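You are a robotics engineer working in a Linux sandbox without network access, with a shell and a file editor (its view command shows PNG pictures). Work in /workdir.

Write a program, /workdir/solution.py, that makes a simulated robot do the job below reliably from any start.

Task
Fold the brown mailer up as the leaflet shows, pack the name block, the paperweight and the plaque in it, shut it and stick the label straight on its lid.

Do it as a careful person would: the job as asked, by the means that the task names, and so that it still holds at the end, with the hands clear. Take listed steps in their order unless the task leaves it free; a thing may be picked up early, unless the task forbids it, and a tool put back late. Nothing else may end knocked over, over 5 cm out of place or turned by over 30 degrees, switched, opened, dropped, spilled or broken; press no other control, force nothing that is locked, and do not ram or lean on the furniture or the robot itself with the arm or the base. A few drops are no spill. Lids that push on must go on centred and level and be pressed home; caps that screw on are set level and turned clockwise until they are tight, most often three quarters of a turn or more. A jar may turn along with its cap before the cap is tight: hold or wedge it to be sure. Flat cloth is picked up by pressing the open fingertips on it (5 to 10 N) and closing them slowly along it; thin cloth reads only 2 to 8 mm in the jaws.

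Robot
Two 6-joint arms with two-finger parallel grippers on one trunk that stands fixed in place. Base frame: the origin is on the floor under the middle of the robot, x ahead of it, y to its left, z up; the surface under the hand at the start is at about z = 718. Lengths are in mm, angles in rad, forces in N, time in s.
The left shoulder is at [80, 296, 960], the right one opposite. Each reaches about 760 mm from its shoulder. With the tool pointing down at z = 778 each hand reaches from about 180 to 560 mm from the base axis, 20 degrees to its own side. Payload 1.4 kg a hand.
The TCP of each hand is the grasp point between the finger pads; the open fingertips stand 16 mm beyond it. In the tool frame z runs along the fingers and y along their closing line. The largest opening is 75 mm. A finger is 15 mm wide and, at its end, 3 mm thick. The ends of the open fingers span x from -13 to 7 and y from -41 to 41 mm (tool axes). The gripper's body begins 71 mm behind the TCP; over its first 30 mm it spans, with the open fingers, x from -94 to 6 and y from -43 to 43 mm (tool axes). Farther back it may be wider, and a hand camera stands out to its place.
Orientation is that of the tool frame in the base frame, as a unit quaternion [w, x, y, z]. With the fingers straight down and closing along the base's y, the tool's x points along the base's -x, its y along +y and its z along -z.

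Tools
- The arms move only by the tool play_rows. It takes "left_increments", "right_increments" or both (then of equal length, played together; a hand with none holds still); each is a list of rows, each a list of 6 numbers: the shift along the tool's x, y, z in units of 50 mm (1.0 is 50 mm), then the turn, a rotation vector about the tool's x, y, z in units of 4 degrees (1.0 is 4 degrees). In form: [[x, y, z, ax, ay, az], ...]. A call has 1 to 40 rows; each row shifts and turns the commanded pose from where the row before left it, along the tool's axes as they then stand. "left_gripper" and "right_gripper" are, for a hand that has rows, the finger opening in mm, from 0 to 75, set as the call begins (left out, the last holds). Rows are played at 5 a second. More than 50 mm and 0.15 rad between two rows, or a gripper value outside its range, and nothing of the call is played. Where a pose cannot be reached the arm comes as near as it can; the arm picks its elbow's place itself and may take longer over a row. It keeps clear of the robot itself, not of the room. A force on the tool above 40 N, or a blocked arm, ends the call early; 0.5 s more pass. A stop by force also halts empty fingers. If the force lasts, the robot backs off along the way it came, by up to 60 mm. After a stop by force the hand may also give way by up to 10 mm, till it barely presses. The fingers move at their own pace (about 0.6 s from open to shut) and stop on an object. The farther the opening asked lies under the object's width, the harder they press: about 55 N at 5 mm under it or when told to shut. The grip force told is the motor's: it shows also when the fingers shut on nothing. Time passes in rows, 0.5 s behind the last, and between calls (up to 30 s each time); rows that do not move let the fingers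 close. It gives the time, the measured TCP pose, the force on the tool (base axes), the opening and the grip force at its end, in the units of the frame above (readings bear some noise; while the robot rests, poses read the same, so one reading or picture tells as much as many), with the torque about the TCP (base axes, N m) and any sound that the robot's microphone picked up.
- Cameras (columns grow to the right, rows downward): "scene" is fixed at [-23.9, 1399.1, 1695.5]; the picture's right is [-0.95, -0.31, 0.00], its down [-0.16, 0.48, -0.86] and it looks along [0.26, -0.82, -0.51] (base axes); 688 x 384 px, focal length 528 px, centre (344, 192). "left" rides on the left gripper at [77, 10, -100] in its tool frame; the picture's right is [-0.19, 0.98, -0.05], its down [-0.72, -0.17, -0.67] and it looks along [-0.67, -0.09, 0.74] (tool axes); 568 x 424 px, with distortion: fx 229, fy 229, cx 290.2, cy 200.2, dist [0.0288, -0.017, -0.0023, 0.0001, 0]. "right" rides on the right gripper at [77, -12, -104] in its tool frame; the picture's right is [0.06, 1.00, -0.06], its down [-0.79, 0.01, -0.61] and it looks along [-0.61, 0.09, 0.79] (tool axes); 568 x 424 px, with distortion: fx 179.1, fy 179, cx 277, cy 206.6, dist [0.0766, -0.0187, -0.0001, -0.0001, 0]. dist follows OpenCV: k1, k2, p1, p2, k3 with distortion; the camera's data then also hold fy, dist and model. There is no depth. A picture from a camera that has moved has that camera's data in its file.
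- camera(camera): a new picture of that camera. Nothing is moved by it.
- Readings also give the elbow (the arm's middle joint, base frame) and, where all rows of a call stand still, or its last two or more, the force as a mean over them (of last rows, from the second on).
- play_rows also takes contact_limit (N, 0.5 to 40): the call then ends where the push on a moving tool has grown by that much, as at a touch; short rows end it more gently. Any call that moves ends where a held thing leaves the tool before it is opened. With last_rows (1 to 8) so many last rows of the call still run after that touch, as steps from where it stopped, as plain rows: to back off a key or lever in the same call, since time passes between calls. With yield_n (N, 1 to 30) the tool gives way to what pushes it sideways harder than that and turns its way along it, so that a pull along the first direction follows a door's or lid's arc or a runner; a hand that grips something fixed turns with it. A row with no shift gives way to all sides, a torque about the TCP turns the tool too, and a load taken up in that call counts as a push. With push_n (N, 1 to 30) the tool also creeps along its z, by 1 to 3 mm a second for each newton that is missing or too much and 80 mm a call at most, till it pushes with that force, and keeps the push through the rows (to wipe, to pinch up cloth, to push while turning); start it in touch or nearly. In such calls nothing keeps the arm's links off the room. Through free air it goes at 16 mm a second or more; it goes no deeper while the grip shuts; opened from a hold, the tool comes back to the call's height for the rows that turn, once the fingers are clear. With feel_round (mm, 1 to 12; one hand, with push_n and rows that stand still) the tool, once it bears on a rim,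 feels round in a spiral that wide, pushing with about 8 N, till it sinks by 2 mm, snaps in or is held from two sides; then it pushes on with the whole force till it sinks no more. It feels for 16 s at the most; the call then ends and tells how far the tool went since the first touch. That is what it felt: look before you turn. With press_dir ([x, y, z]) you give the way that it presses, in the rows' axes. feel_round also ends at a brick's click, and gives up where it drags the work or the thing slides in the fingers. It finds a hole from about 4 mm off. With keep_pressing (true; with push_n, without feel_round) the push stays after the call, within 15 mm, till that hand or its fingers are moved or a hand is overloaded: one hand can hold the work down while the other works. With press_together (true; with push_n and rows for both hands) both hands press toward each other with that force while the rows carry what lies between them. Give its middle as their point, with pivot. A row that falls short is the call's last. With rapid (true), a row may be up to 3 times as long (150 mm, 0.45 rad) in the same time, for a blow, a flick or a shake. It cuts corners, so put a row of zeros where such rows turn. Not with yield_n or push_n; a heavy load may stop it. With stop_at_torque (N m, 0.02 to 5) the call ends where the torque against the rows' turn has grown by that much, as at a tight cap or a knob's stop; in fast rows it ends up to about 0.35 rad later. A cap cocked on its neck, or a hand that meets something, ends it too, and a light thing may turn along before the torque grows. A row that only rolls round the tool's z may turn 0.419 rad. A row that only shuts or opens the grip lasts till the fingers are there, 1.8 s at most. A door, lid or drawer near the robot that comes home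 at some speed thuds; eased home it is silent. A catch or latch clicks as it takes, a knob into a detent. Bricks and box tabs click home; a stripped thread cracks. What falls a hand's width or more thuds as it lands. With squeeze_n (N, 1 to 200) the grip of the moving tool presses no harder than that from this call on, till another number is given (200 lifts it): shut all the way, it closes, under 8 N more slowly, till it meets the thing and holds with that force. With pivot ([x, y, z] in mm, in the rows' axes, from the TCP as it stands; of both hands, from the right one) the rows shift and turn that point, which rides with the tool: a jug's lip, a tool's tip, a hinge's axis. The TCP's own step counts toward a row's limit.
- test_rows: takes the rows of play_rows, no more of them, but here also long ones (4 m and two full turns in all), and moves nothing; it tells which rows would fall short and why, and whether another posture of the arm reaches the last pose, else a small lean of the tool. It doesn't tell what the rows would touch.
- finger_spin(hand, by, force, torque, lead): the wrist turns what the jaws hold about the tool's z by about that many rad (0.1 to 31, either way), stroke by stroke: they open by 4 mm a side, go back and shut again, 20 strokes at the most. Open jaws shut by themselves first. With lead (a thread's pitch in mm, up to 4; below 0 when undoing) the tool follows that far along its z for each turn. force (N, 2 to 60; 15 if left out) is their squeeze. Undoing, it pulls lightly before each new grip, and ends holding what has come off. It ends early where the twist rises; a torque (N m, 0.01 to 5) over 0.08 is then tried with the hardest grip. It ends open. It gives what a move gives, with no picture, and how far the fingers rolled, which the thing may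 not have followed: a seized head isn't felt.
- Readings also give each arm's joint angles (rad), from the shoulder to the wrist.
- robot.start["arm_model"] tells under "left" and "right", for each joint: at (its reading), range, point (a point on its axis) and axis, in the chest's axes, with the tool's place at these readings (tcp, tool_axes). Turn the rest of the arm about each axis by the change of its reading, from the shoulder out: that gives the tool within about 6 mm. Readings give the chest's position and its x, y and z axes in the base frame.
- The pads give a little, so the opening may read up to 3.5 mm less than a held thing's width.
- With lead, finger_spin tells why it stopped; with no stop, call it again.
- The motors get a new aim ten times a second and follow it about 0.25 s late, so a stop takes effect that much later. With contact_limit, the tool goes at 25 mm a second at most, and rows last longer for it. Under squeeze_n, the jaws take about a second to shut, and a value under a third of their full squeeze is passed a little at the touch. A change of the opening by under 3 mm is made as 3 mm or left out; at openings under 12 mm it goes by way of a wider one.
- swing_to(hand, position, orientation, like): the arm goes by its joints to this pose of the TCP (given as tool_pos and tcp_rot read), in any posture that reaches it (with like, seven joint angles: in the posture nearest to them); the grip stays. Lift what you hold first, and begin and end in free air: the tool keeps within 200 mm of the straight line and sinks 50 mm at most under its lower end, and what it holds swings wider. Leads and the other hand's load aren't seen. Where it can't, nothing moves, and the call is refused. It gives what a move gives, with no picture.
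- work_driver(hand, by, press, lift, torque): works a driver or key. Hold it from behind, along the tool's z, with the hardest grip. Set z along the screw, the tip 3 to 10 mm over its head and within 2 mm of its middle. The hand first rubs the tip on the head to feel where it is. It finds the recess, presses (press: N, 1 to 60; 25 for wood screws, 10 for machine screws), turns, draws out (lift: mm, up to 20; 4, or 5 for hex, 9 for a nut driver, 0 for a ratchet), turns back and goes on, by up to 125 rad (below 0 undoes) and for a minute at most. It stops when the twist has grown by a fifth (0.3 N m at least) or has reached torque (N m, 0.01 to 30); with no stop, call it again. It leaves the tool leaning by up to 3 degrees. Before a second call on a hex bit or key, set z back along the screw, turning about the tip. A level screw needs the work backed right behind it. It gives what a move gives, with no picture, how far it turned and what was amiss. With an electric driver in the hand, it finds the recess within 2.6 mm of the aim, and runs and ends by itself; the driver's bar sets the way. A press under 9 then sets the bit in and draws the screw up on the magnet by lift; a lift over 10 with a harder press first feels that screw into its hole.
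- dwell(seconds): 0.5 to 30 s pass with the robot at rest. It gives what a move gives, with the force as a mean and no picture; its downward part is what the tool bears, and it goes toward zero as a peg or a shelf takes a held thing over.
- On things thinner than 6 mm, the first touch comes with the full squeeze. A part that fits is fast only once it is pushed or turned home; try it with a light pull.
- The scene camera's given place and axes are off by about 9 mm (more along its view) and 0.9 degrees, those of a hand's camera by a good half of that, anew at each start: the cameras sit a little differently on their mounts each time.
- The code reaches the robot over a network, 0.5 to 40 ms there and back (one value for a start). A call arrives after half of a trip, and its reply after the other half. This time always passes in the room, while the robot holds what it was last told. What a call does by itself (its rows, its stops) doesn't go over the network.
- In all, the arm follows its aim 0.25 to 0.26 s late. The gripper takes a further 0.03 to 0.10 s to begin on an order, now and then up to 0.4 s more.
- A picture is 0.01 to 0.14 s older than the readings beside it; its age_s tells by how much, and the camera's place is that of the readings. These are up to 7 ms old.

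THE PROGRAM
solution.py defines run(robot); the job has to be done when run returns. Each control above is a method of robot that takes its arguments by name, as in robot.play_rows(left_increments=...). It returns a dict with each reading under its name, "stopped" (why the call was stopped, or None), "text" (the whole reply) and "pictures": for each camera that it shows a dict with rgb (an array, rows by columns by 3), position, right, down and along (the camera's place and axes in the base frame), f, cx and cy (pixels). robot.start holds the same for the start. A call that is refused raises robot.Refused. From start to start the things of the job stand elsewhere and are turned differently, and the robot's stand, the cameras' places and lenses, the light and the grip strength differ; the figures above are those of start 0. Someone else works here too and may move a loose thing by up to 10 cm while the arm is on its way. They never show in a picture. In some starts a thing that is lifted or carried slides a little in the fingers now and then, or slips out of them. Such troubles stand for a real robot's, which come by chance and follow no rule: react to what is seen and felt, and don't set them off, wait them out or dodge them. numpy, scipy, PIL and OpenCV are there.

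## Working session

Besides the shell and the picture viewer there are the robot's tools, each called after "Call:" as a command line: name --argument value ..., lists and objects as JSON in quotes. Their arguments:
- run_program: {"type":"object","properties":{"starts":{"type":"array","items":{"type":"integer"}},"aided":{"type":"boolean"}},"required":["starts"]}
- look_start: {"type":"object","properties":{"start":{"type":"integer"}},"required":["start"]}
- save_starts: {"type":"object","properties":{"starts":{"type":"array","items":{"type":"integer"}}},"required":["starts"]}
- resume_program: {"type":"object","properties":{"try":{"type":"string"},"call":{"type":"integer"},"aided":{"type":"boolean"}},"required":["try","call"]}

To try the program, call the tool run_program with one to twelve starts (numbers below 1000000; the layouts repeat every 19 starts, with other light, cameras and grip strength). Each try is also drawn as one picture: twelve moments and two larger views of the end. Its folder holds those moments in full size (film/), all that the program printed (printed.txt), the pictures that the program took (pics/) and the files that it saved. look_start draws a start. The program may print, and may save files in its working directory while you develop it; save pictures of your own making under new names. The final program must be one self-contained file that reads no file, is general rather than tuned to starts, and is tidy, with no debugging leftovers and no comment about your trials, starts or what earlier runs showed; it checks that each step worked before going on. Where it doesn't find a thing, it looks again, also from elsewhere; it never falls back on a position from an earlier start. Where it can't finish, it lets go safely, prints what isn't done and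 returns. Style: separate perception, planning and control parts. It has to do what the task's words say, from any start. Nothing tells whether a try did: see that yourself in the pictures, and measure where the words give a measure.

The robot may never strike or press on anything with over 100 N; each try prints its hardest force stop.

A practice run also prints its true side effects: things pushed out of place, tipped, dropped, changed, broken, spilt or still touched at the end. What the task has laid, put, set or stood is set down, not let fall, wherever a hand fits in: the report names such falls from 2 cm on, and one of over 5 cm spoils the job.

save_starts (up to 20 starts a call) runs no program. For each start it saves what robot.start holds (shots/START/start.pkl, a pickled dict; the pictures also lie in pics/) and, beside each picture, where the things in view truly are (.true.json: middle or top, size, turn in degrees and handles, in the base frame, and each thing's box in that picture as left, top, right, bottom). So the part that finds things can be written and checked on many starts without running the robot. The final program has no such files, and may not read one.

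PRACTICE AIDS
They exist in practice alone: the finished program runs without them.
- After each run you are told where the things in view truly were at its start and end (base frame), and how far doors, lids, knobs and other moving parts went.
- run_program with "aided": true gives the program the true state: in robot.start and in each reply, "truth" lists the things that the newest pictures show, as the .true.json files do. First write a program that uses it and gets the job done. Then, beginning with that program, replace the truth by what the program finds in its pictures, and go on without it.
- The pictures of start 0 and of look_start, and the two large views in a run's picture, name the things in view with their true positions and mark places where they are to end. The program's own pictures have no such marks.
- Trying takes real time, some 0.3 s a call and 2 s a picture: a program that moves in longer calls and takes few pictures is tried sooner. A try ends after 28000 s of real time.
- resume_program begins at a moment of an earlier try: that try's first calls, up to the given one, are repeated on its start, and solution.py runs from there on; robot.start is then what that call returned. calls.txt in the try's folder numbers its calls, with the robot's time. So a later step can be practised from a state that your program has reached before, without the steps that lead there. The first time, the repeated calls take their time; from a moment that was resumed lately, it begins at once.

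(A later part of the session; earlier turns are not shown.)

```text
truly, at the start (base frame, mm): brown mailer middle [435.0, -40.0, 731.0], turned -28.0 degrees; name block middle [375.0, 213.0, 738.0], turned 95.0 degrees; brown mailer inside top [437.0, -36.0, 732.0], turned -28.0 degrees; paperweight middle [597.0, 316.0, 737.0], turned -91.0 degrees; plaque middle [504.0, 346.0, 737.0], turned 166.0 degrees; label middle [477.0, -305.0, 805.0], turned -62.0 degrees; brown mailer left front ear middle [302.0, -60.0, 731.0], turned to -0.0 degrees (shut 90.0, open 0.0); brown mailer front wall middle [398.0, -111.0, 731.0], turned to 0.0 degrees (shut 90.0, open 0.0); brown mailer left outer wall middle [333.0, 14.0, 731.0], turned to -0.0 degrees (shut 90.0, open 0.0); brown mailer left wall top middle [305.0, 29.0, 731.0], turned to 0.0 degrees (shut 90.0, open 0.0); brown mailer left inner wall middle [278.0, 43.0, 731.0], turned to 0.0 degrees (shut 90.0, open 0.0); brown mailer right front ear middle [494.0, -160.0, 731.0], turned to -0.0 degrees (shut 90.0, open 0.0); brown mailer left back ear middle [376.0, 81.0, 731.0], turned to 0.0 degrees (shut 90.0, open 0.0); brown mailer back wall middle [473.0, 32.0, 731.0], turned to -0.0 degrees (shut 90.0, open 0.0); brown mailer right outer wall middle [538.0, -94.0, 731.0], turned to -0.0 degrees (shut 90.0, open 0.0); label feeder middle [515.0, -285.0, 767.0], turned -62.0 degrees
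truly, at the end (base frame, mm): brown mailer middle [420.0, 41.0, 731.0], turned -61.0 degrees; brown mailer inside top [424.0, 43.0, 732.0], turned -61.0 degrees; label middle [432.0, 26.0, 786.0], turned -61.0 degrees; brown mailer left wall top middle [379.0, 115.0, 786.0], turned to 89.1 degrees (shut 90.0, open 0.0); brown mailer left outer wall middle [377.0, 118.0, 759.0], turned to 89.5 degrees (shut 90.0, open 0.0); label feeder middle [515.0, -285.0, 767.0], turned -62.0 degrees; brown mailer left lid wing middle [385.0, 105.0, 764.0], turned to 101.2 degrees (shut 90.0, open 0.0); brown mailer lid middle [421.0, 41.0, 784.0], turned to 91.5 degrees (shut 90.0, open 0.0); brown mailer back wall middle [466.0, 67.0, 759.0], turned to 91.1 degrees (shut 90.0, open 0.0); brown mailer right front ear middle [435.0, -48.0, 757.0], turned to 89.5 degrees (shut 90.0, open 0.0); brown mailer front wall middle [373.0, 15.0, 758.0], turned to 89.4 degrees (shut 90.0, open 0.0); brown mailer tuck flap middle [376.0, 16.0, 757.0], turned to 88.0 degrees (shut 90.0, open 0.0)
truly, parts that move: brown mailer left front ear turns from 90 (shut) to 0 (open) degrees: -0 at the start, -29.3 to 155 on the way, 89.5 at the end; brown mailer front wall turns from 90 (shut) to 0 (open) degrees: 0 at the start, 0 to 147.1 on the way, 89.4 at the end; brown mailer left outer wall turns from 90 (shut) to 0 (open) degrees: -0 at the start, -0 to 90.5 on the way, 89.5 at the end; brown mailer left wall top turns from 90 (shut) to 0 (open) degrees: 0 at the start, 0 to 100.4 on the way, 89.1 at the end; brown mailer left inner wall turns from 90 (shut) to 0 (open) degrees: 0 at the start, 0 to 108.2 on the way, 90.2 at the end; brown mailer right front ear turns from 90 (shut) to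 0 (open) degrees: -0 at the start, -29.3 to 146.1 on the way, 89.5 at the end; brown mailer left back ear turns from 90 (shut) to 0 (open) degrees: 0 at the start, -27.9 to 146.6 on the way, 89.5 at the end; brown mailer back wall turns from 90 (shut) to 0 (open) degrees: -0 at the start, -0 to 146.8 on the way, 91.1 at the end

start 308: the program ran to its end; ended at 2490 s after 1065 calls; force stops 0; side effects: none; picture: runs/138_start308/film.png
truly, at the start (base frame, mm): brown mailer middle [338.0, 125.0, 726.0], turned -86.0 degrees; name block middle [283.0, 359.0, 733.0], turned -179.0 degrees; brown mailer inside top [342.0, 126.0, 727.0], turned -86.0 degrees; paperweight middle [490.0, 408.0, 732.0], turned 7.0 degrees; plaque middle [638.0, 377.0, 732.0], turned -77.0 degrees; label middle [514.0, -128.0, 800.0], turned -102.0 degrees; brown mailer left inner wall middle [325.0, 302.0, 726.0], turned to 0.0 degrees (shut 90.0, open 0.0); brown mailer right front ear middle [267.0, 11.0, 726.0], turned to -0.0 degrees (shut 90.0, open 0.0); brown mailer left wall top middle [327.0, 272.0, 726.0], turned to 0.0 degrees (shut 90.0, open 0.0); brown mailer left outer wall middle [329.0, 241.0, 726.0], turned to -0.0 degrees (shut 90.0, open 0.0); brown mailer left front ear middle [251.0, 227.0, 726.0], turned to -0.0 degrees (shut 90.0, open 0.0); brown mailer right outer wall middle [347.0, 10.0, 726.0], turned to -0.0 degrees (shut 90.0, open 0.0); brown mailer right wall top middle [350.0, -21.0, 726.0], turned to 0.0 degrees (shut 90.0, open 0.0); brown mailer right inner wall middle [352.0, -51.0, 726.0], turned to 0.0 degrees (shut 90.0, open 0.0); brown mailer front wall middle [258.0, 119.0, 726.0], turned to 0.0 degrees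 (shut 90.0, open 0.0); brown mailer left back ear middle [409.0, 240.0, 726.0], turned to 0.0 degrees (shut 90.0, open 0.0)
truly, at the end (base frame, mm): brown mailer middle [354.0, -22.0, 726.0], turned -70.0 degrees; brown mailer inside top [358.0, -21.0, 727.0], turned -70.0 degrees; label middle [360.0, -42.0, 780.0], turned -73.0 degrees; brown mailer right wall top middle [383.0, -102.0, 781.0], turned to 88.9 degrees (shut 90.0, open 0.0); brown mailer right outer wall middle [384.0, -105.0, 754.0], turned to 89.5 degrees (shut 90.0, open 0.0); brown mailer left wall top middle [325.0, 58.0, 781.0], turned to 89.0 degrees (shut 90.0, open 0.0); brown mailer right inner wall middle [382.0, -99.0, 754.0], turned to 90.4 degrees (shut 90.0, open 0.0); brown mailer left outer wall middle [324.0, 61.0, 754.0], turned to 89.5 degrees (shut 90.0, open 0.0); brown mailer left inner wall middle [327.0, 54.0, 754.0], turned to 90.2 degrees (shut 90.0, open 0.0); brown mailer left lid wing middle [329.0, 49.0, 759.0], turned to 94.7 degrees (shut 90.0, open 0.0); brown mailer front wall middle [304.0, -40.0, 753.0], turned to 89.4 degrees (shut 90.0, open 0.0); brown mailer tuck flap middle [307.0, -39.0, 752.0], turned to 88.0 degrees (shut 90.0, open 0.0); brown mailer lid middle [355.0, -22.0, 779.0], turned to 91.5 degrees (shut 90.0, open 0.0)
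truly, parts that move: brown mailer left inner wall turns from 90 (shut) to 0 (open) degrees: 0 at the start, 0 to 111.3 on the way, 90.2 at the end; brown mailer right front ear turns from 90 (shut) to 0 (open) degrees: -0 at the start, -27.9 to 147.4 on the way, 89.5 at the end; brown mailer left wall top turns from 90 (shut) to 0 (open) degrees: 0 at the start, 0 to 106.7 on the way, 89 at the end; brown mailer left outer wall turns from 90 (shut) to 0 (open) degrees: -0 at the start, -0 to 90.5 on the way, 89.5 at the end; brown mailer left front ear turns from 90 (shut) to 0 (open) degrees: -0 at the start, -27.9 to 154.6 on the way, 89.5 at the end; brown mailer right outer wall turns from 90 (shut) to 0 (open) degrees: -0 at the start, -0 to 90.5 on the way, 89.5 at the end; brown mailer right wall top turns from 90 (shut) to 0 (open) degrees: 0 at the start, 0 to 88.9 on the way, 88.9 at the end; brown mailer right inner wall turns from 90 (shut) to 0 (open) degrees: 0 at the start, 0 to 109.1 on the way, 90.4 at the end

start 309: the program ran to its end; ended at 2286 s after 1018 calls; force stops 1, the hardest at 40 N; side effects: none; picture: runs/138_start309/film.png
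truly, at the start (base frame, mm): brown mailer middle [424.0, 35.0, 727.0], turned -129.0 degrees; name block middle [550.0, 258.0, 735.0], turned -27.0 degrees; brown mailer inside top [427.0, 32.0, 729.0], turned -129.0 degrees; paperweight middle [452.0, 266.0, 734.0], turned 74.0 degrees; plaque middle [660.0, 200.0, 734.0], turned -131.0 degrees; label middle [504.0, -354.0, 801.0], turned -87.0 degrees; brown mailer left front ear middle [430.0, 169.0, 727.0], turned to -0.0 degrees (shut 90.0, open 0.0); brown mailer right inner wall middle [313.0, -104.0, 727.0], turned to 0.0 degrees (shut 90.0, open 0.0); brown mailer right wall top middle [332.0, -80.0, 727.0], turned to 0.0 degrees (shut 90.0, open 0.0); brown mailer front wall middle [361.0, 85.0, 727.0], turned to 0.0 degrees (shut 90.0, open 0.0); brown mailer right outer wall middle [352.0, -56.0, 727.0], turned to -0.0 degrees (shut 90.0, open 0.0); brown mailer right back ear middle [419.0, -100.0, 727.0], turned to 0.0 degrees (shut 90.0, open 0.0); brown mailer right front ear middle [294.0, 0.0, 727.0], turned to -0.0 degrees (shut 90.0, open 0.0); brown mailer left outer wall middle [497.0, 125.0, 727.0], turned to -0.0 degrees (shut 90.0, open 0.0); brown mailer left wall top middle [516.0, 149.0, 727.0], turned to 0.0 degrees (shut 90.0, open 0.0); brown mailer left inner wall middle [535.0, 173.0, 727.0], turned to 0.0 degrees (shut 90.0, open 0.0)
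truly, at the end (base frame, mm): label middle [417.0, -31.0, 782.0], turned -72.0 degrees; label feeder middle [547.0, -352.0, 763.0], turned -87.0 degrees; brown mailer right wall top middle [436.0, -93.0, 782.0], turned to 92.5 degrees (shut 90.0, open 0.0); brown mailer left wall top middle [381.0, 69.0, 783.0], turned to 87.3 degrees (shut 90.0, open 0.0); brown mailer right outer wall middle [437.0, -96.0, 755.0], turned to 89.5 degrees (shut 90.0, open 0.0); brown mailer left outer wall middle [380.0, 72.0, 755.0], turned to 89.5 degrees (shut 90.0, open 0.0); brown mailer right inner wall middle [434.0, -89.0, 755.0], turned to 87.1 degrees (shut 90.0, open 0.0); brown mailer right lid wing middle [432.0, -81.0, 760.0], turned to 102.5 degrees (shut 90.0, open 0.0); brown mailer left inner wall middle [382.0, 65.0, 756.0], turned to 92.0 degrees (shut 90.0, open 0.0); brown mailer left lid wing middle [385.0, 58.0, 760.0], turned to 100.6 degrees (shut 90.0, open 0.0); brown mailer front wall middle [357.0, -29.0, 754.0], turned to 89.4 degrees (shut 90.0, open 0.0); brown mailer tuck flap middle [360.0, -28.0, 754.0], turned to 88.0 degrees (shut 90.0, open 0.0); brown mailer lid middle [409.0, -12.0, 780.0], turned to 91.5 degrees (shut 90.0, open 0.0)
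truly, parts that move: brown mailer left front ear turns from 90 (shut) to 0 (open) degrees: -0 at the start, -29.8 to 153.6 on the way, 89.5 at the end; brown mailer right inner wall turns from 90 (shut) to 0 (open) degrees: 0 at the start, 0 to 110.5 on the way, 87.1 at the end; brown mailer right wall top turns from 90 (shut) to 0 (open) degrees: 0 at the start, 0 to 105.4 on the way, 92.5 at the end; brown mailer front wall turns from 90 (shut) to 0 (open) degrees: 0 at the start, 0 to 147.2 on the way, 89.4 at the end; brown mailer right outer wall turns from 90 (shut) to 0 (open) degrees: -0 at the start, -0 to 90.5 on the way, 89.5 at the end; brown mailer right back ear turns from 90 (shut) to 0 (open) degrees: 0 at the start, -28.1 to 147 on the way, 89.5 at the end; brown mailer right front ear turns from 90 (shut) to 0 (open) degrees: -0 at the start, -29.8 to 148.4 on the way, 89.5 at the end; brown mailer left outer wall turns from 90 (shut) to 0 (open) degrees: -0 at the start, -0 to 90.5 on the way, 89.5 at the end

start 310: the program ran to its end; ended at 2395 s after 1063 calls; force stops 2, the hardest at 40 N; side effects: none; picture: runs/138_start310/film.png
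truly, at the start (base frame, mm): brown mailer middle [243.0, -30.0, 719.0], turned -91.0 degrees; name block middle [233.0, 241.0, 726.0], turned -6.0 degrees; brown mailer inside top [247.0, -30.0, 720.0], turned -91.0 degrees; paperweight middle [455.0, 175.0, 725.0], turned 85.0 degrees; plaque middle [366.0, 205.0, 725.0], turned 28.0 degrees; label middle [338.0, -445.0, 792.0], turned -71.0 degrees; brown mailer left inner wall middle [245.0, 147.0, 719.0], turned to 0.0 degrees (shut 90.0, open 0.0); brown mailer left back ear middle [324.0, 77.0, 719.0], turned to 0.0 degrees (shut 90.0, open 0.0); brown mailer left wall top middle [245.0, 117.0, 719.0], turned to 0.0 degrees (shut 90.0, open 0.0); brown mailer left lid wing middle [405.0, 65.0, 719.0], turned to 0.0 degrees (shut 90.0, open 0.0); brown mailer left outer wall middle [244.0, 86.0, 719.0], turned to -0.0 degrees (shut 90.0, open 0.0); brown mailer right outer wall middle [241.0, -146.0, 719.0], turned to -0.0 degrees (shut 90.0, open 0.0); brown mailer back wall middle [324.0, -31.0, 719.0], turned to -0.0 degrees (shut 90.0, open 0.0); brown mailer right back ear middle [321.0, -139.0, 719.0], turned to 0.0 degrees (shut 90.0, open 0.0); brown mailer left front ear middle [165.0, 80.0, 719.0], turned to -0.0 degrees (shut 90.0, open 0.0); brown mailer right wall top middle [240.0, -177.0, 719.0], turned to 0.0 degrees (shut 90.0, open 0.0)
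truly, at the end (base frame, mm): brown mailer inside top [391.0, -66.0, 720.0], turned -82.0 degrees; label middle [389.0, -87.0, 773.0], turned -84.0 degrees; label feeder middle [378.0, -431.0, 755.0], turned -71.0 degrees; brown mailer right wall top middle [398.0, -151.0, 773.0], turned to 92.6 degrees (shut 90.0, open 0.0); brown mailer right outer wall middle [399.0, -154.0, 746.0], turned to 89.5 degrees (shut 90.0, open 0.0); brown mailer right inner wall middle [398.0, -147.0, 746.0], turned to 86.6 degrees (shut 90.0, open 0.0); brown mailer right lid wing middle [397.0, -139.0, 752.0], turned to 102.1 degrees (shut 90.0, open 0.0); brown mailer front wall middle [333.0, -74.0, 746.0], turned to 89.4 degrees (shut 90.0, open 0.0); brown mailer lid middle [387.0, -66.0, 771.0], turned to 91.5 degrees (shut 90.0, open 0.0); brown mailer tuck flap middle [336.0, -73.0, 745.0], turned to 88.0 degrees (shut 90.0, open 0.0); brown mailer left wall top middle [375.0, 18.0, 774.0], turned to 88.3 degrees (shut 90.0, open 0.0); brown mailer back wall middle [439.0, -59.0, 746.0], turned to 91.1 degrees (shut 90.0, open 0.0); brown mailer left outer wall middle [375.0, 21.0, 746.0], turned to 89.5 degrees (shut 90.0, open 0.0); brown mailer left inner wall middle [376.0, 14.0, 747.0], turned to 90.9 degrees (shut 90.0, open 0.0); brown mailer left lid wing middle [377.0, 9.0, 751.0], turned to 92.2 degrees (shut 90.0, open 0.0)
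truly, parts that move: brown mailer left inner wall turns from 90 (shut) to 0 (open) degrees: 0 at the start, 0 to 110.8 on the way, 90.9 at the end; brown mailer left back ear turns from 90 (shut) to 0 (open) degrees: 0 at the start, -27.9 to 147.1 on the way, 89.5 at the end; brown mailer left wall top turns from 90 (shut) to 0 (open) degrees: 0 at the start, -0.1 to 109.4 on the way, 88.3 at the end; brown mailer left lid wing turns from 90 (shut) to 0 (open) degrees: 0 at the start, -0.2 to 155 on the way, 92.2 at the end; brown mailer left outer wall turns from 90 (shut) to 0 (open) degrees: -0 at the start, -0 to 90.5 on the way, 89.5 at the end; brown mailer right outer wall turns from 90 (shut) to 0 (open) degrees: -0 at the start, -0 to 90.5 on the way, 89.5 at the end; brown mailer back wall turns from 90 (shut) to 0 (open) degrees: -0 at the start, -0 to 146.8 on the way, 91.1 at the end; brown mailer right back ear turns from 90 (shut) to 0 (open) degrees: 0 at the start, -27.9 to 151.1 on the way, 89.5 at the end

start 311: the program ran to its end; ended at 2384 s after 1040 calls; force stops 2, the hardest at 40 N; side effects: none; picture: runs/138_start311/film.png
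truly, at the start (base frame, mm): brown mailer middle [394.0, 45.0, 721.0], turned -142.0 degrees; name block middle [310.0, 250.0, 729.0], turned 92.0 degrees; brown mailer inside top [396.0, 42.0, 723.0], turned -142.0 degrees; paperweight middle [392.0, 348.0, 728.0], turned -152.0 degrees; plaque middle [484.0, 423.0, 728.0], turned 45.0 degrees; label middle [491.0, -299.0, 795.0], turned -91.0 degrees; label feeder middle [534.0, -300.0, 757.0], turned -91.0 degrees; brown mailer left front ear middle [430.0, 174.0, 721.0], turned to -0.0 degrees (shut 90.0, open 0.0); brown mailer front wall middle [344.0, 108.0, 721.0], turned to 0.0 degrees (shut 90.0, open 0.0); brown mailer left outer wall middle [485.0, 116.0, 721.0], turned to -0.0 degrees (shut 90.0, open 0.0); brown mailer left wall top middle [510.0, 135.0, 721.0], turned to 0.0 degrees (shut 90.0, open 0.0); brown mailer left inner wall middle [534.0, 154.0, 721.0], turned to 0.0 degrees (shut 90.0, open 0.0); brown mailer right front ear middle [259.0, 41.0, 721.0], turned to -0.0 degrees (shut 90.0, open 0.0); brown mailer right lid wing middle [416.0, -142.0, 721.0], turned to 0.0 degrees (shut 90.0, open 0.0); brown mailer tuck flap middle [539.0, -142.0, 721.0], turned to -0.0 degrees (shut 90.0, open 0.0); brown mailer left back ear middle [528.0, 48.0, 721.0], turned to 0.0 degrees (shut 90.0, open 0.0)
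truly, at the end (base frame, mm): brown mailer middle [426.0, 26.0, 721.0], turned -60.0 degrees; label middle [442.0, 11.0, 776.0], turned -61.0 degrees; brown mailer left wall top middle [383.0, 100.0, 776.0], turned to 90.1 degrees (shut 90.0, open 0.0); label feeder middle [534.0, -300.0, 757.0], turned -91.0 degrees; brown mailer left outer wall middle [381.0, 103.0, 749.0], turned to 89.5 degrees (shut 90.0, open 0.0); brown mailer left lid wing middle [389.0, 91.0, 754.0], turned to 97.6 degrees (shut 90.0, open 0.0); brown mailer right wall top middle [470.0, -47.0, 776.0], turned to 92.7 degrees (shut 90.0, open 0.0); brown mailer lid middle [427.0, 27.0, 774.0], turned to 91.5 degrees (shut 90.0, open 0.0)
truly, parts that move: brown mailer left front ear turns from 90 (shut) to 0 (open) degrees: -0 at the start, -30.5 to 153.9 on the way, 89.5 at the end; brown mailer front wall turns from 90 (shut) to 0 (open) degrees: 0 at the start, 0 to 147.3 on the way, 89.4 at the end; brown mailer left outer wall turns from 90 (shut) to 0 (open) degrees: -0 at the start, -0 to 90.5 on the way, 89.5 at the end; brown mailer left wall top turns from 90 (shut) to 0 (open) degrees: 0 at the start, -0.2 to 111.6 on the way, 90.1 at the end; brown mailer left inner wall turns from 90 (shut) to 0 (open) degrees: 0 at the start, 0 to 111.2 on the way, 89.7 at the end; brown mailer right front ear turns from 90 (shut) to 0 (open) degrees: -0 at the start, -30.5 to 147.3 on the way, 89.5 at the end; brown mailer right lid wing turns from 90 (shut) to 0 (open) degrees: 0 at the start, -0.9 to 159.5 on the way, 94.4 at the end; brown mailer tuck flap turns from 90 (shut) to 0 (open) degrees: -0 at the start, -1.2 to 130.8 on the way, 88.1 at the end

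start 312: the program ran to its end; ended at 2131 s after 943 calls; force stops 0; side effects: none; picture: runs/138_start312/film.png
truly, at the start (base frame, mm): brown mailer middle [458.0, 58.0, 726.0], turned 168.0 degrees; name block middle [267.0, 302.0, 733.0], turned 65.0 degrees; brown mailer inside top [457.0, 54.0, 727.0], turned 168.0 degrees; paperweight middle [361.0, 422.0, 732.0], turned -68.0 degrees; plaque middle [478.0, 274.0, 732.0], turned -171.0 degrees; label middle [549.0, -261.0, 800.0], turned -78.0 degrees; brown mailer right back ear middle [335.0, 2.0, 726.0], turned to 0.0 degrees (shut 90.0, open 0.0); brown mailer right lid wing middle [330.0, -80.0, 726.0], turned to 0.0 degrees (shut 90.0, open 0.0); brown mailer right front ear middle [368.0, 158.0, 726.0], turned to -0.0 degrees (shut 90.0, open 0.0); brown mailer right inner wall middle [284.0, 94.0, 726.0], turned to 0.0 degrees (shut 90.0, open 0.0); brown mailer right wall top middle [314.0, 88.0, 726.0], turned to 0.0 degrees (shut 90.0, open 0.0); brown mailer right outer wall middle [344.0, 82.0, 726.0], turned to -0.0 degrees (shut 90.0, open 0.0); brown mailer front wall middle [474.0, 137.0, 726.0], turned to 0.0 degrees (shut 90.0, open 0.0); brown mailer lid middle [425.0, -99.0, 726.0], turned to -0.0 degrees (shut 90.0, open 0.0); brown mailer back wall middle [441.0, -21.0, 726.0], turned to -0.0 degrees (shut 90.0, open 0.0); brown mailer tuck flap middle [410.0, -173.0, 726.0], turned to -0.0 degrees (shut 90.0, open 0.0)
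truly, at the end (base frame, mm): brown mailer inside top [377.0, -42.0, 727.0], turned -71.0 degrees; label middle [379.0, -62.0, 780.0], turned -71.0 degrees; brown mailer right wall top middle [402.0, -123.0, 781.0], turned to 91.0 degrees (shut 90.0, open 0.0); brown mailer right outer wall middle [403.0, -127.0, 754.0], turned to 89.5 degrees (shut 90.0, open 0.0); brown mailer right lid wing middle [399.0, -114.0, 759.0], turned to 95.1 degrees (shut 90.0, open 0.0); brown mailer right inner wall middle [400.0, -120.0, 754.0], turned to 88.3 degrees (shut 90.0, open 0.0); brown mailer left wall top middle [345.0, 37.0, 781.0], turned to 81.3 degrees (shut 90.0, open 0.0); brown mailer front wall middle [323.0, -61.0, 753.0], turned to 89.3 degrees (shut 90.0, open 0.0); brown mailer tuck flap middle [326.0, -60.0, 752.0], turned to 88.1 degrees (shut 90.0, open 0.0); brown mailer lid middle [374.0, -43.0, 778.0], turned to 91.4 degrees (shut 90.0, open 0.0); brown mailer left outer wall middle [344.0, 41.0, 754.0], turned to 89.6 degrees (shut 90.0, open 0.0); brown mailer left inner wall middle [347.0, 34.0, 755.0], turned to 97.9 degrees (shut 90.0, open 0.0); brown mailer left lid wing middle [350.0, 27.0, 759.0], turned to 99.2 degrees (shut 90.0, open 0.0); label feeder middle [591.0, -252.0, 762.0], turned -78.0 degrees
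truly, parts that move: brown mailer right back ear turns from 90 (shut) to 0 (open) degrees: 0 at the start, -46.6 to 148.7 on the way, 89.5 at the end; brown mailer right lid wing turns from 90 (shut) to 0 (open) degrees: 0 at the start, -0.8 to 160.1 on the way, 95.1 at the end; brown mailer right front ear turns from 90 (shut) to 0 (open) degrees: -0 at the start, -27.4 to 147.8 on the way, 89.5 at the end; brown mailer right inner wall turns from 90 (shut) to 0 (open) degrees: 0 at the start, 0 to 110.8 on the way, 88.3 at the end; brown mailer right wall top turns from 90 (shut) to 0 (open) degrees: 0 at the start, 0 to 100.8 on the way, 91 at the end; brown mailer right outer wall turns from 90 (shut) to 0 (open) degrees: -0 at the start, -0 to 90.5 on the way, 89.5 at the end; brown mailer front wall turns from 90 (shut) to 0 (open) degrees: 0 at the start, 0 to 146 on the way, 89.3 at the end; brown mailer lid turns from 90 (shut) to 0 (open) degrees: -0 at the start, -42.5 to 91.4 on the way, 91.4 at the end

start 313: the program ran to its end; ended at 2076 s after 876 calls; force stops 0; side effects: none; picture: runs/138_start313/film.png
truly, at the start (base frame, mm): brown mailer middle [341.0, -165.0, 715.0], turned 79.0 degrees; name block middle [319.0, 81.0, 723.0], turned -119.0 degrees; brown mailer inside top [337.0, -164.0, 717.0], turned 79.0 degrees; paperweight middle [553.0, -99.0, 722.0], turned 153.0 degrees; plaque middle [508.0, -57.0, 722.0], turned 48.0 degrees; label middle [108.0, -501.0, 789.0], turned -112.0 degrees; brown mailer right back ear middle [284.0, -43.0, 715.0], turned to 0.0 degrees (shut 90.0, open 0.0); brown mailer right lid wing middle [201.0, -38.0, 715.0], turned to 0.0 degrees (shut 90.0, open 0.0);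 brown mailer right inner wall middle [375.0, 9.0, 715.0], turned to 0.0 degrees (shut 90.0, open 0.0); brown mailer right wall top middle [369.0, -21.0, 715.0], turned to 0.0 degrees (shut 90.0, open 0.0); brown mailer right outer wall middle [363.0, -51.0, 715.0], turned to -0.0 degrees (shut 90.0, open 0.0); brown mailer back wall middle [261.0, -149.0, 715.0], turned to -0.0 degrees (shut 90.0, open 0.0); brown mailer lid middle [183.0, -134.0, 715.0], turned to -0.0 degrees (shut 90.0, open 0.0); brown mailer right front ear middle [440.0, -74.0, 715.0], turned to -0.0 degrees (shut 90.0, open 0.0); brown mailer left back ear middle [241.0, -256.0, 715.0], turned to 0.0 degrees (shut 90.0, open 0.0); brown mailer left inner wall middle [306.0, -339.0, 715.0], turned to 0.0 degrees (shut 90.0, open 0.0)
truly, at the end (base frame, mm): brown mailer middle [445.0, -39.0, 715.0], turned 7.0 degrees; name block middle [432.0, 331.0, 723.0], turned 180.0 degrees; brown mailer inside top [445.0, -35.0, 717.0], turned 7.0 degrees; paperweight middle [107.0, -700.0, 722.0], turned 19.0 degrees; plaque middle [257.0, -702.0, 722.0], turned 180.0 degrees; label middle [108.0, -501.0, 789.0], turned -112.0 degrees; leaflet middle [502.0, -465.0, 846.0], turned -128.0 degrees; label feeder middle [148.0, -517.0, 751.0], turned -112.0 degrees; brown mailer tuck flap middle [417.0, 195.0, 715.0], turned to -0.0 degrees (shut 90.0, open 0.0); brown mailer left front ear middle [347.0, -129.0, 726.0], turned to -0.0 degrees (shut 90.0, open 0.0); brown mailer left lid wing middle [330.0, 109.0, 715.0], turned to 0.1 degrees (shut 90.0, open 0.0); brown mailer lid middle [426.0, 120.0, 715.0], turned to 0.0 degrees (shut 90.0, open 0.0); brown mailer front wall middle [454.0, -117.0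, 727.0], turned to 25.1 degrees (shut 90.0, open 0.0); brown mailer left inner wall middle [269.0, -60.0, 715.0], turned to 0.0 degrees (shut 90.0, open 0.0); brown mailer left wall top middle [299.0, -57.0, 715.0], turned to 0.3 degrees (shut 90.0, open 0.0); brown mailer left outer wall middle [330.0, -53.0, 715.0], turned to -0.0 degrees (shut 90.0, open 0.0)
truly, parts that move: brown mailer right back ear turns from 90 (shut) to 0 (open) degrees: 0 at the start, 0 to 0 on the way, 0 at the end; brown mailer right lid wing turns from 90 (shut) to 0 (open) degrees: 0 at the start, 0 to 0 on the way, 0 at the end; brown mailer right inner wall turns from 90 (shut) to 0 (open) degrees: 0 at the start, 0 to 0.2 on the way, 0.1 at the end; brown mailer right wall top turns from 90 (shut) to 0 (open) degrees: 0 at the start, -0.2 to 0 on the way, -0.1 at the end; brown mailer right outer wall turns from 90 (shut) to 0 (open) degrees: -0 at the start, -0 to 0.1 on the way, 0 at the end; brown mailer back wall turns from 90 (shut) to 0 (open) degrees: -0 at the start, -0 to 0.3 on the way, -0 at the end; brown mailer lid turns from 90 (shut) to 0 (open) degrees: -0 at the start, -0 to 0.1 on the way, 0 at the end; brown mailer right front ear turns from 90 (shut) to 0 (open) degrees: -0 at the start, -0 to -0 on the way, 0 at the end
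Stopped: could not fold the back wall: it does not stay as it should. Not done: fold the back wall, fold the front wall, fold the right front ear, fold the right back ear, fold the left front ear, fold the left back ear, raise the right side, raise the left side, roll the right side in, roll the left side in, pack the name block, pack the paperweight, pack the plaque, bend the right wing, crimp the right wing, bend the left wing, crimp the left wing, bend the tuck flap, shut the lid, stick the label on, press the label down.

start 318: the program ran to its end; ended at 2111 s after 955 calls; force stops 1, the hardest at 40 N; side effects: none; picture: runs/138_start318/film.png
truly, at the start (base frame, mm): brown mailer middle [410.0, 15.0, 723.0], turned -104.0 degrees; name block middle [585.0, 172.0, 730.0], turned 44.0 degrees; brown mailer inside top [414.0, 14.0, 724.0], turned -104.0 degrees; paperweight middle [419.0, 371.0, 729.0], turned -82.0 degrees; plaque middle [430.0, 281.0, 729.0], turned -94.0 degrees; label middle [569.0, -254.0, 797.0], turned -50.0 degrees; brown mailer left front ear middle [359.0, 139.0, 723.0], turned to -0.0 degrees (shut 90.0, open 0.0); brown mailer left inner wall middle [452.0, 187.0, 723.0], turned to 0.0 degrees (shut 90.0, open 0.0); brown mailer left wall top middle [445.0, 158.0, 723.0], turned to 0.0 degrees (shut 90.0, open 0.0); brown mailer left outer wall middle [438.0, 128.0, 723.0], turned to -0.0 degrees (shut 90.0, open 0.0); brown mailer front wall middle [332.0, 34.0, 723.0], turned to 0.0 degrees (shut 90.0, open 0.0); brown mailer left back ear middle [513.0, 101.0, 723.0], turned to 0.0 degrees (shut 90.0, open 0.0); brown mailer back wall middle [489.0, -4.0, 723.0], turned to -0.0 degrees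 (shut 90.0, open 0.0); brown mailer right front ear middle [307.0, -71.0, 723.0], turned to -0.0 degrees (shut 90.0, open 0.0); brown mailer left lid wing middle [590.0, 71.0, 723.0], turned to 0.0 degrees (shut 90.0, open 0.0); brown mailer right inner wall middle [368.0, -157.0, 723.0], turned to 0.0 degrees (shut 90.0, open 0.0)
truly, at the end (base frame, mm): label middle [396.0, -105.0, 777.0], turned -82.0 degrees; brown mailer right wall top middle [404.0, -171.0, 778.0], turned to 94.1 degrees (shut 90.0, open 0.0); brown mailer right outer wall middle [404.0, -174.0, 751.0], turned to 89.5 degrees (shut 90.0, open 0.0); brown mailer right inner wall middle [403.0, -167.0, 750.0], turned to 85.2 degrees (shut 90.0, open 0.0); brown mailer right lid wing middle [403.0, -158.0, 756.0], turned to 102.0 degrees (shut 90.0, open 0.0); brown mailer front wall middle [338.0, -95.0, 750.0], turned to 89.4 degrees (shut 90.0, open 0.0); brown mailer tuck flap middle [341.0, -94.0, 749.0], turned to 88.0 degrees (shut 90.0, open 0.0); brown mailer lid middle [391.0, -86.0, 775.0], turned to 91.5 degrees (shut 90.0, open 0.0); brown mailer back wall middle [443.0, -78.0, 750.0], turned to 91.1 degrees (shut 90.0, open 0.0); brown mailer left wall top middle [378.0, -2.0, 778.0], turned to 94.5 degrees (shut 90.0, open 0.0); label feeder middle [602.0, -226.0, 759.0], turned -50.0 degrees
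truly, parts that move: brown mailer left front ear turns from 90 (shut) to 0 (open) degrees: -0 at the start, -27.9 to 150.1 on the way, 89.5 at the end; brown mailer left inner wall turns from 90 (shut) to 0 (open) degrees: 0 at the start, -0.1 to 107.3 on the way, 84.7 at the end; brown mailer left wall top turns from 90 (shut) to 0 (open) degrees: 0 at the start, -0.3 to 112.4 on the way, 94.5 at the end; brown mailer left outer wall turns from 90 (shut) to 0 (open) degrees: -0 at the start, -0.1 to 90.5 on the way, 89.5 at the end; brown mailer front wall turns from 90 (shut) to 0 (open) degrees: 0 at the start, 0 to 146.7 on the way, 89.4 at the end; brown mailer left back ear turns from 90 (shut) to 0 (open) degrees: 0 at the start, -44.2 to 148.6 on the way, 89.5 at the end; brown mailer back wall turns from 90 (shut) to 0 (open) degrees: -0 at the start, -0 to 150.6 on the way, 91.1 at the end; brown mailer right front ear turns from 90 (shut) to 0 (open) degrees: -0 at the start, -27.9 to 151.1 on the way, 89.5 at the end

start 320: the program ran to its end; ended at 2540 s after 1086 calls; force stops 1, the hardest at 40 N; side effects: none; picture: runs/138_start320/film.png
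truly, at the start (base frame, mm): brown mailer middle [401.0, -133.0, 714.0], turned -79.0 degrees; name block middle [513.0, 178.0, 722.0], turned -80.0 degrees; brown mailer inside top [405.0, -132.0, 716.0], turned -79.0 degrees; paperweight middle [637.0, 142.0, 721.0], turned 123.0 degrees; plaque middle [483.0, 74.0, 721.0], turned 59.0 degrees; label middle [480.0, -420.0, 788.0], turned -111.0 degrees; brown mailer left inner wall middle [367.0, 41.0, 714.0], turned to 0.0 degrees (shut 90.0, open 0.0); brown mailer left wall top middle [373.0, 11.0, 714.0], turned to 0.0 degrees (shut 90.0, open 0.0); brown mailer left outer wall middle [379.0, -19.0, 714.0], turned to -0.0 degrees (shut 90.0, open 0.0); brown mailer left back ear middle [459.0, -11.0, 714.0], turned to 0.0 degrees (shut 90.0, open 0.0); brown mailer left front ear middle [302.0, -42.0, 714.0], turned to -0.0 degrees (shut 90.0, open 0.0); brown mailer front wall middle [322.0, -148.0, 714.0], turned to 0.0 degrees (shut 90.0, open 0.0); brown mailer left lid wing middle [541.0, -6.0, 714.0], turned to 0.0 degrees (shut 90.0, open 0.0); brown mailer right front ear middle [344.0, -254.0, 714.0], turned to -0.0 degrees (shut 90.0, open 0.0); brown mailer right outer wall middle [424.0, -247.0, 714.0], turned to -0.0 degrees (shut 90.0, open 0.0); brown mailer right wall top middle [430.0, -277.0, 714.0], turned to 0.0 degrees (shut 90.0, open 0.0)
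truly, at the end (base frame, mm): brown mailer inside top [415.0, -102.0, 716.0], turned -81.0 degrees; label middle [417.0, -124.0, 769.0], turned -81.0 degrees; brown mailer right wall top middle [425.0, -187.0, 769.0], turned to 87.8 degrees (shut 90.0, open 0.0); brown mailer right outer wall middle [425.0, -190.0, 742.0], turned to 89.5 degrees (shut 90.0, open 0.0); brown mailer right lid wing middle [424.0, -178.0, 747.0], turned to 91.8 degrees (shut 90.0, open 0.0); brown mailer right inner wall middle [424.0, -183.0, 742.0], turned to 91.4 degrees (shut 90.0, open 0.0); label feeder middle [520.0, -435.0, 750.0], turned -111.0 degrees; brown mailer front wall middle [358.0, -112.0, 741.0], turned to 89.4 degrees (shut 90.0, open 0.0); brown mailer tuck flap middle [361.0, -111.0, 741.0], turned to 88.0 degrees (shut 90.0, open 0.0); brown mailer lid middle [411.0, -103.0, 767.0], turned to 91.5 degrees (shut 90.0, open 0.0); brown mailer back wall middle [463.0, -94.0, 742.0], turned to 91.1 degrees (shut 90.0, open 0.0); brown mailer left wall top middle [397.0, -19.0, 769.0], turned to 94.2 degrees (shut 90.0, open 0.0); brown mailer left lid wing middle [400.0, -31.0, 747.0], turned to 101.6 degrees (shut 90.0, open 0.0)
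truly, parts that move: brown mailer left inner wall turns from 90 (shut) to 0 (open) degrees: 0 at the start, -0.1 to 107.6 on the way, 85 at the end; brown mailer left wall top turns from 90 (shut) to 0 (open) degrees: 0 at the start, -0.1 to 107.6 on the way, 94.2 at the end; brown mailer left outer wall turns from 90 (shut) to 0 (open) degrees: -0 at the start, -0 to 90.5 on the way, 89.5 at the end; brown mailer left back ear turns from 90 (shut) to 0 (open) degrees: 0 at the start, -21.5 to 148.6 on the way, 89.5 at the end; brown mailer left front ear turns from 90 (shut) to 0 (open) degrees: -0 at the start, -27.9 to 150.1 on the way, 89.5 at the end; brown mailer front wall turns from 90 (shut) to 0 (open) degrees: 0 at the start, 0 to 146.3 on the way, 89.4 at the end; brown mailer left lid wing turns from 90 (shut) to 0 (open) degrees: 0 at the start, -0.1 to 170.7 on the way, 101.6 at the end; brown mailer right front ear turns from 90 (shut) to 0 (open) degrees: -0 at the start, -27.9 to 146.7 on the way, 89.5 at the end
```

```bash
cd /workdir && md5sum solution.py dev/built_138.py && export OMP_NUM_THREADS=1 && cat tools/ends.py && python tools/ends.py 138 && ls runs/138_start313 && wc -l runs/138_start313/calls.txt && cat runs/138_start313/printed.txt
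```

```text
1cdb92d5dc734dedf0f906a242ab4adb  solution.py
1cdb92d5dc734dedf0f906a242ab4adb  dev/built_138.py
"""for each try of a run: the picture that shows the packed things best, and a late picture of the label"""
import sys,glob,cv2,numpy as np
rows=[]
for r in sorted(glob.glob(f'/workdir/runs/{sys.argv[1]}_start*')):
    F=sorted(glob.glob(r+'/pics/*_[lr]*.png'),key=lambda f:int(f.split('/')[-1].split('_')[0]))
    def blob(m):
        n,l,s,c=cv2.connectedComponentsWithStats(m.astype(np.uint8)); 
        if n<2: return 0,(284,212)
        k=1+s[1:,4].argmax(); return s[k,4],c[k]
    def crop(im,c,w=260,h=200):
        x=int(np.clip(c[0]-w/2,0,im.shape[1]-w)); y=int(np.clip(c[1]-h/2,0,im.shape[0]-h)); return im[y:y+h,x:x+w]
    best=[]
    for f in F[-52:-22]:
        im=cv2.imread(f)[::-1,::-1]; b,g,rr=im.astype(float).transpose(2,0,1); m=(b>rr*1.6+15)&(b>g*1.2); m[:190]=0
        gold=(rr>b*2.6+25)&(g>b*1.9+15); a,c=blob(m); yy,xx=np.mgrid[:424,:568]; gold&=np.hypot(xx-c[0],yy-c[1])<90; near=np.hypot(xx-c[0],yy-c[1])<60; best.append((min(a,blob(gold)[0]+a/20)*((rr>b*1.25)[near].mean()>.55),f,c))
    a,f,c=max(best,key=lambda t:t[0]); A=crop(cv2.imread(f)[::-1,::-1],c).copy(); cv2.putText(A,r.split('start')[-1],(3,18),0,.6,(0,0,255),2)
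    B=crop(cv2.imread(F[-4])[::-1,::-1],(284,300)); rows.append(np.vstack([A,B]))
while len(rows)%6: rows.append(rows[0]*0)
cv2.imwrite('/workdir/v/a.png',np.vstack([np.hstack(rows[i:i+6]) for i in range(0,len(rows),6)]))
calls.txt
film
film.png
pics
printed.txt
solution.py
876 runs/138_start313/calls.txt
Stopped: could not fold the back wall: it does not stay as it should. Not done: fold the back wall, fold the front wall, fold the right front ear, fold the right back ear, fold the left front ear, fold the left back ear, raise the right side, raise the left side, roll the right side in, roll the left side in, pack the name block, pack the paperweight, pack the plaque, bend the right wing, crimp the right wing, bend the left wing, crimp the left wing, bend the tuck flap, shut the lid, stick the label on, press the label down.
```

```bash
cd /workdir && wc -l src/*.py && cat src/job.py
```

```text
    97 src/arm.py
   206 src/belief.py
   362 src/folds.py
   132 src/geometry.py
   303 src/hands.py
   219 src/job.py
    95 src/loads.py
   130 src/mailer.py
   148 src/motion.py
   263 src/planner.py
    56 src/route.py
   144 src/shape.py
   121 src/sight.py
   153 src/steps.py
   253 src/things.py
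  2682 total
from planner import *

# ======================================================================================================
# The job
# ======================================================================================================

MOST_TRIES, MOST_TURNS = 6, 16


class Job:
    def __init__(self, robot):
        self.belief = Belief()
        self.scene = Scene(self.belief)
        self.arms = Arms(robot, self.belief, self.scene.obstacles)
        self.eyes = Eyes(self.arms, self.scene)
        self.planner = Planner(self.scene)
        self.peelings, self.steps, self.awkward = {}, job_steps({}), []
        self.tried, self.used_handles = Counter(), defaultdict(Counter)
        self.went_through, self.troubles = set(), set()
        self.intent, self.label_hold = {}, None

    def do(self):
        self.arms.synchronise()
        self.eyes.survey()
        self.peelings = self.planner.peelings()
        self.steps = job_steps(self.peelings)
        self.awkward = [name for name in ITEMS if self.planner.best_pick(name, packers_of(name)) is None]
        self.go_through_steps()

    def go_through_steps(self):
        while self.steps:
            undone = [step for step in self.steps[0].needs if not self.achieved(step)]
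            if self.achieved(self.steps[0]):
                del self.steps[0]
                self.troubles.clear()
            elif undone and self.belief.angles['lid'] < TUCKED_IN:
                self.steps.insert(0, undone[-1])
            else:
                self.work_at(self.steps[0])

    def tries(self, step):
        return sum(self.tried[way] for way in step.ways)

    def achieved(self, step):
        """Folds are judged by the eye, more leniently after some tries; a subject also by the hand."""
        leniency = 1 - .02 * max(self.tries(step) - 1, 0)
        felt = not step.subject or step.name in self.went_through or step.subject == 'tabs' and self.tries(step) > 3
        return (felt and all(self.belief.angles[name] >= least * leniency for name, least in step.least.items())
                and all(self.belief.angles[name] * leniency <= most for name, most in step.most.items()))

    def work_at(self, step):
        """Does the next thing for a step, and looks at the outcome."""
        if self.tries(step) == MOST_TRIES or self.tried[step.name] == MOST_TURNS:
            raise Setback(f'could not {step.name}: {"; ".join(self.troubles) or "it does not stay as it should"}')
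        self.tried[step.name] += 1
        self.intent, clicks = {}, self.arms.clicks
        try:
            through = self.advance(step)
        except Setback as setback:
            through = step.subject == 'tabs' and self.arms.clicks > clicks
            self.troubles.add(str(setback))
        if through:
            self.went_through.add(step.name)
        self.eyes.inspect(self.intent)

    def advance(self, step):
        """Does a step and gives True, or else does the first thing that has to be done before it."""
        ways = [way for way in step.ways if not self.label_hold or label_hold(way[-1]) == self.label_hold]
        way = self.planner.best_way(ways, self.tried)
        if way is None or self.better_elsewhere(step):
            self.move_mailer()
            return False
        if step.subject in ITEMS:
            return self.pack(step)
        if self.clear_for(way, self.belief.state[PLACE][None]):
            return False
        self.tried[way] += 1
        self.intent = step.result
        (self.stick_label if step.subject == 'label' else self.fold)(way)
        return True

    def better_elsewhere(self, step):
        """So is a fold that has failed twice; and, as a shut mailer is hard to move, shutting far from the label."""
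        if self.used_handles[step.name] or self.tried[step.name] > MOST_TURNS / 2:
            return False
        if step.result.get('lid', 0) > TUCKED_IN:
            shut = {**self.belief.angles, **step.result}
            if self.planner.way_eases(self.steps[1].ways, shut, self.belief.box[None]).max() < 10:
                return True
        return bool(step.least) and self.tries(step) >= 2

    @contextmanager
    def hands_for(self, way):
        """The hands for a way's roles; at the end they let go and draw back, whatever has happened."""
        hands = [Hand(self.eyes, role.hand, role.mirror, OTHER[role.hand]) for role in way]
        self.arms.park(OTHER[way[-1].hand])
        with ExitStack() as leaving:
            for hand in reversed(hands):
                leaving.callback(hand.leave)
            yield hands

    def fold(self, way):
        with self.hands_for(way) as hands:
            for role, hand in zip(way[::-1], hands[::-1]):
                role.act(hand)

    def move_mailer(self):
        path = self.planner.itinerary(self.steps)[0]
        used = self.used_handles[self.steps[0].name]
        number, role, path = self.planner.best_handle(path, used, self.arms.loads)
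        if not self.clear_for([role], path):
            used[number] += 1
            with self.hands_for([role]) as (hand,):
                role.act(hand)
                self.intent = {'place': path[-1]}
                hand.drag(path)

    def clear_for(self, way, path):
        """Moves a loose thing that lies in the way, or awkwardly. Tells whether it did."""
        names = self.planner.items_in_the_way(way, path) or self.awkward and [self.awkward.pop()]
        return any(self.put_aside(name, self.planner.itinerary(self.steps)) for name in names)

    def put_aside(self, wanted, paths, packers=None):
        """Puts an item out of the way, or else a neighbour that may block it. Tells whether it did."""
        items = self.scene.items
        distances = {name: norm((place - items[wanted])[:2]) for name, place in items.items()}
        for name in sorted((name for name in items if distances[name] < 120), key=distances.get):
            self.eyes.locate_item(name)
            plan = self.planner.best_parking(name, packers or packers_of(name), paths)
            if plan and (name == wanted or norm((plan[2] - items[wanted])[:2]) > distances[name] + 20):
                putter, old_place, new_place = plan
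                self.carry(name, putter, old_place, level(new_place, self.belief.table))
                items[name], self.awkward = new_place, [other for other in self.awkward if other != name]
                return True
            packers = None
        return False

    def pack(self, step):
        """Puts an item into the mailer and gives True, or else sees to it that a hand can get it for that."""
        name, eases = step.subject, self.planner.way_eases(step.ways, self.belief.angles, self.belief.box[None])
        packers = [role for (role,), ease in zip(step.ways, eases) if ease > 0]
        self.eyes.locate_item(name)
        if not self.scene.in_mailer(name):
            pick = self.planner.best_pick(name, packers)
            if pick is None:
                if not self.put_aside(name, [self.belief.state[PLACE][None]], packers):
                    self.move_mailer()
                return False
            self.tried[pick[:1]] += 1
            self.carry(name, *pick, self.belief.box)
        del self.scene.items[name]
        return True

    def carry(self, name, putter, place, destination):
        """Takes an item to its destination; if that fails, it goes back to where it lay."""
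        grasp, hand = putter.arguments[0], ItemHand(self.eyes, putter.hand, name, place)
        self.arms.park(OTHER[hand.name])
        source = hand.origin
        try:
            pick_up(hand, grasp)
            self.arms.loads[hand.name] = apply(inv(grasp.key.pose), corners(ITEMS[name].size))
            self.scene.held, hand.origin = name, destination
            putter.act(hand)
        except Setback:
            if hand.holds():
                self.arms.synchronise()
                hand.origin = source
                set_down(hand, grasp, np.zeros(3), 0)
            if self.scene.held:
                self.scene.items[name] = place_of(self.arms.pose(hand.name))
            raise
        finally:
            self.scene.held = None
            self.arms.loads.clear()
            hand.leave()

    def stick_label(self, way):
        pressing, laying = way
        with self.hands_for(way) as (presser, layer):
            if not self.label_hold:
                self.take_label(label_hold(laying))
            laying.act(layer)
            self.label_hold, self.arms.loads = None, {}
            with suppress(Setback):
                pressing.act(presser)
            with suppress(Setback):
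                let_label_go(layer, *laying.arguments)
            layer.leave()
        self.check_label(presser.name)

    def take_label(self, hold):
        name, *style = hold
        self.eyes.locate_label(name)
        hand = LabelHand(self.eyes, name)
        try:
            self.peelings[hold].act(hand)
        except Setback:
            hand.leave()
            raise
        self.label_hold = hold
        self.arms.loads[name] = apply(inv(label_key(-27, 0, 0, *style).pose), corners(LABEL_SIZE))

    def check_label(self, hand):
        meant = self.belief.box @ shift(*LABEL_SPOT)
        self.arms.park(OTHER[hand])
        found = self.eyes.spot_label(hand, meant, azimuth_to_shoulder(hand, meant[:3, 3]))
        if found is None or abs(place_of(inv(meant) @ found)[2]) > 10:
            raise Setback('the label does not lie straight on the lid')


def run(robot):
    job = Job(robot)
    try:
        job.do()
    except Setback as setback:
        print(f'Stopped: {setback}. Not done: {", ".join(step.name for step in job.steps)}.')
    for hand in HANDS:
        with suppress(Setback):
            job.arms.park(hand)
```

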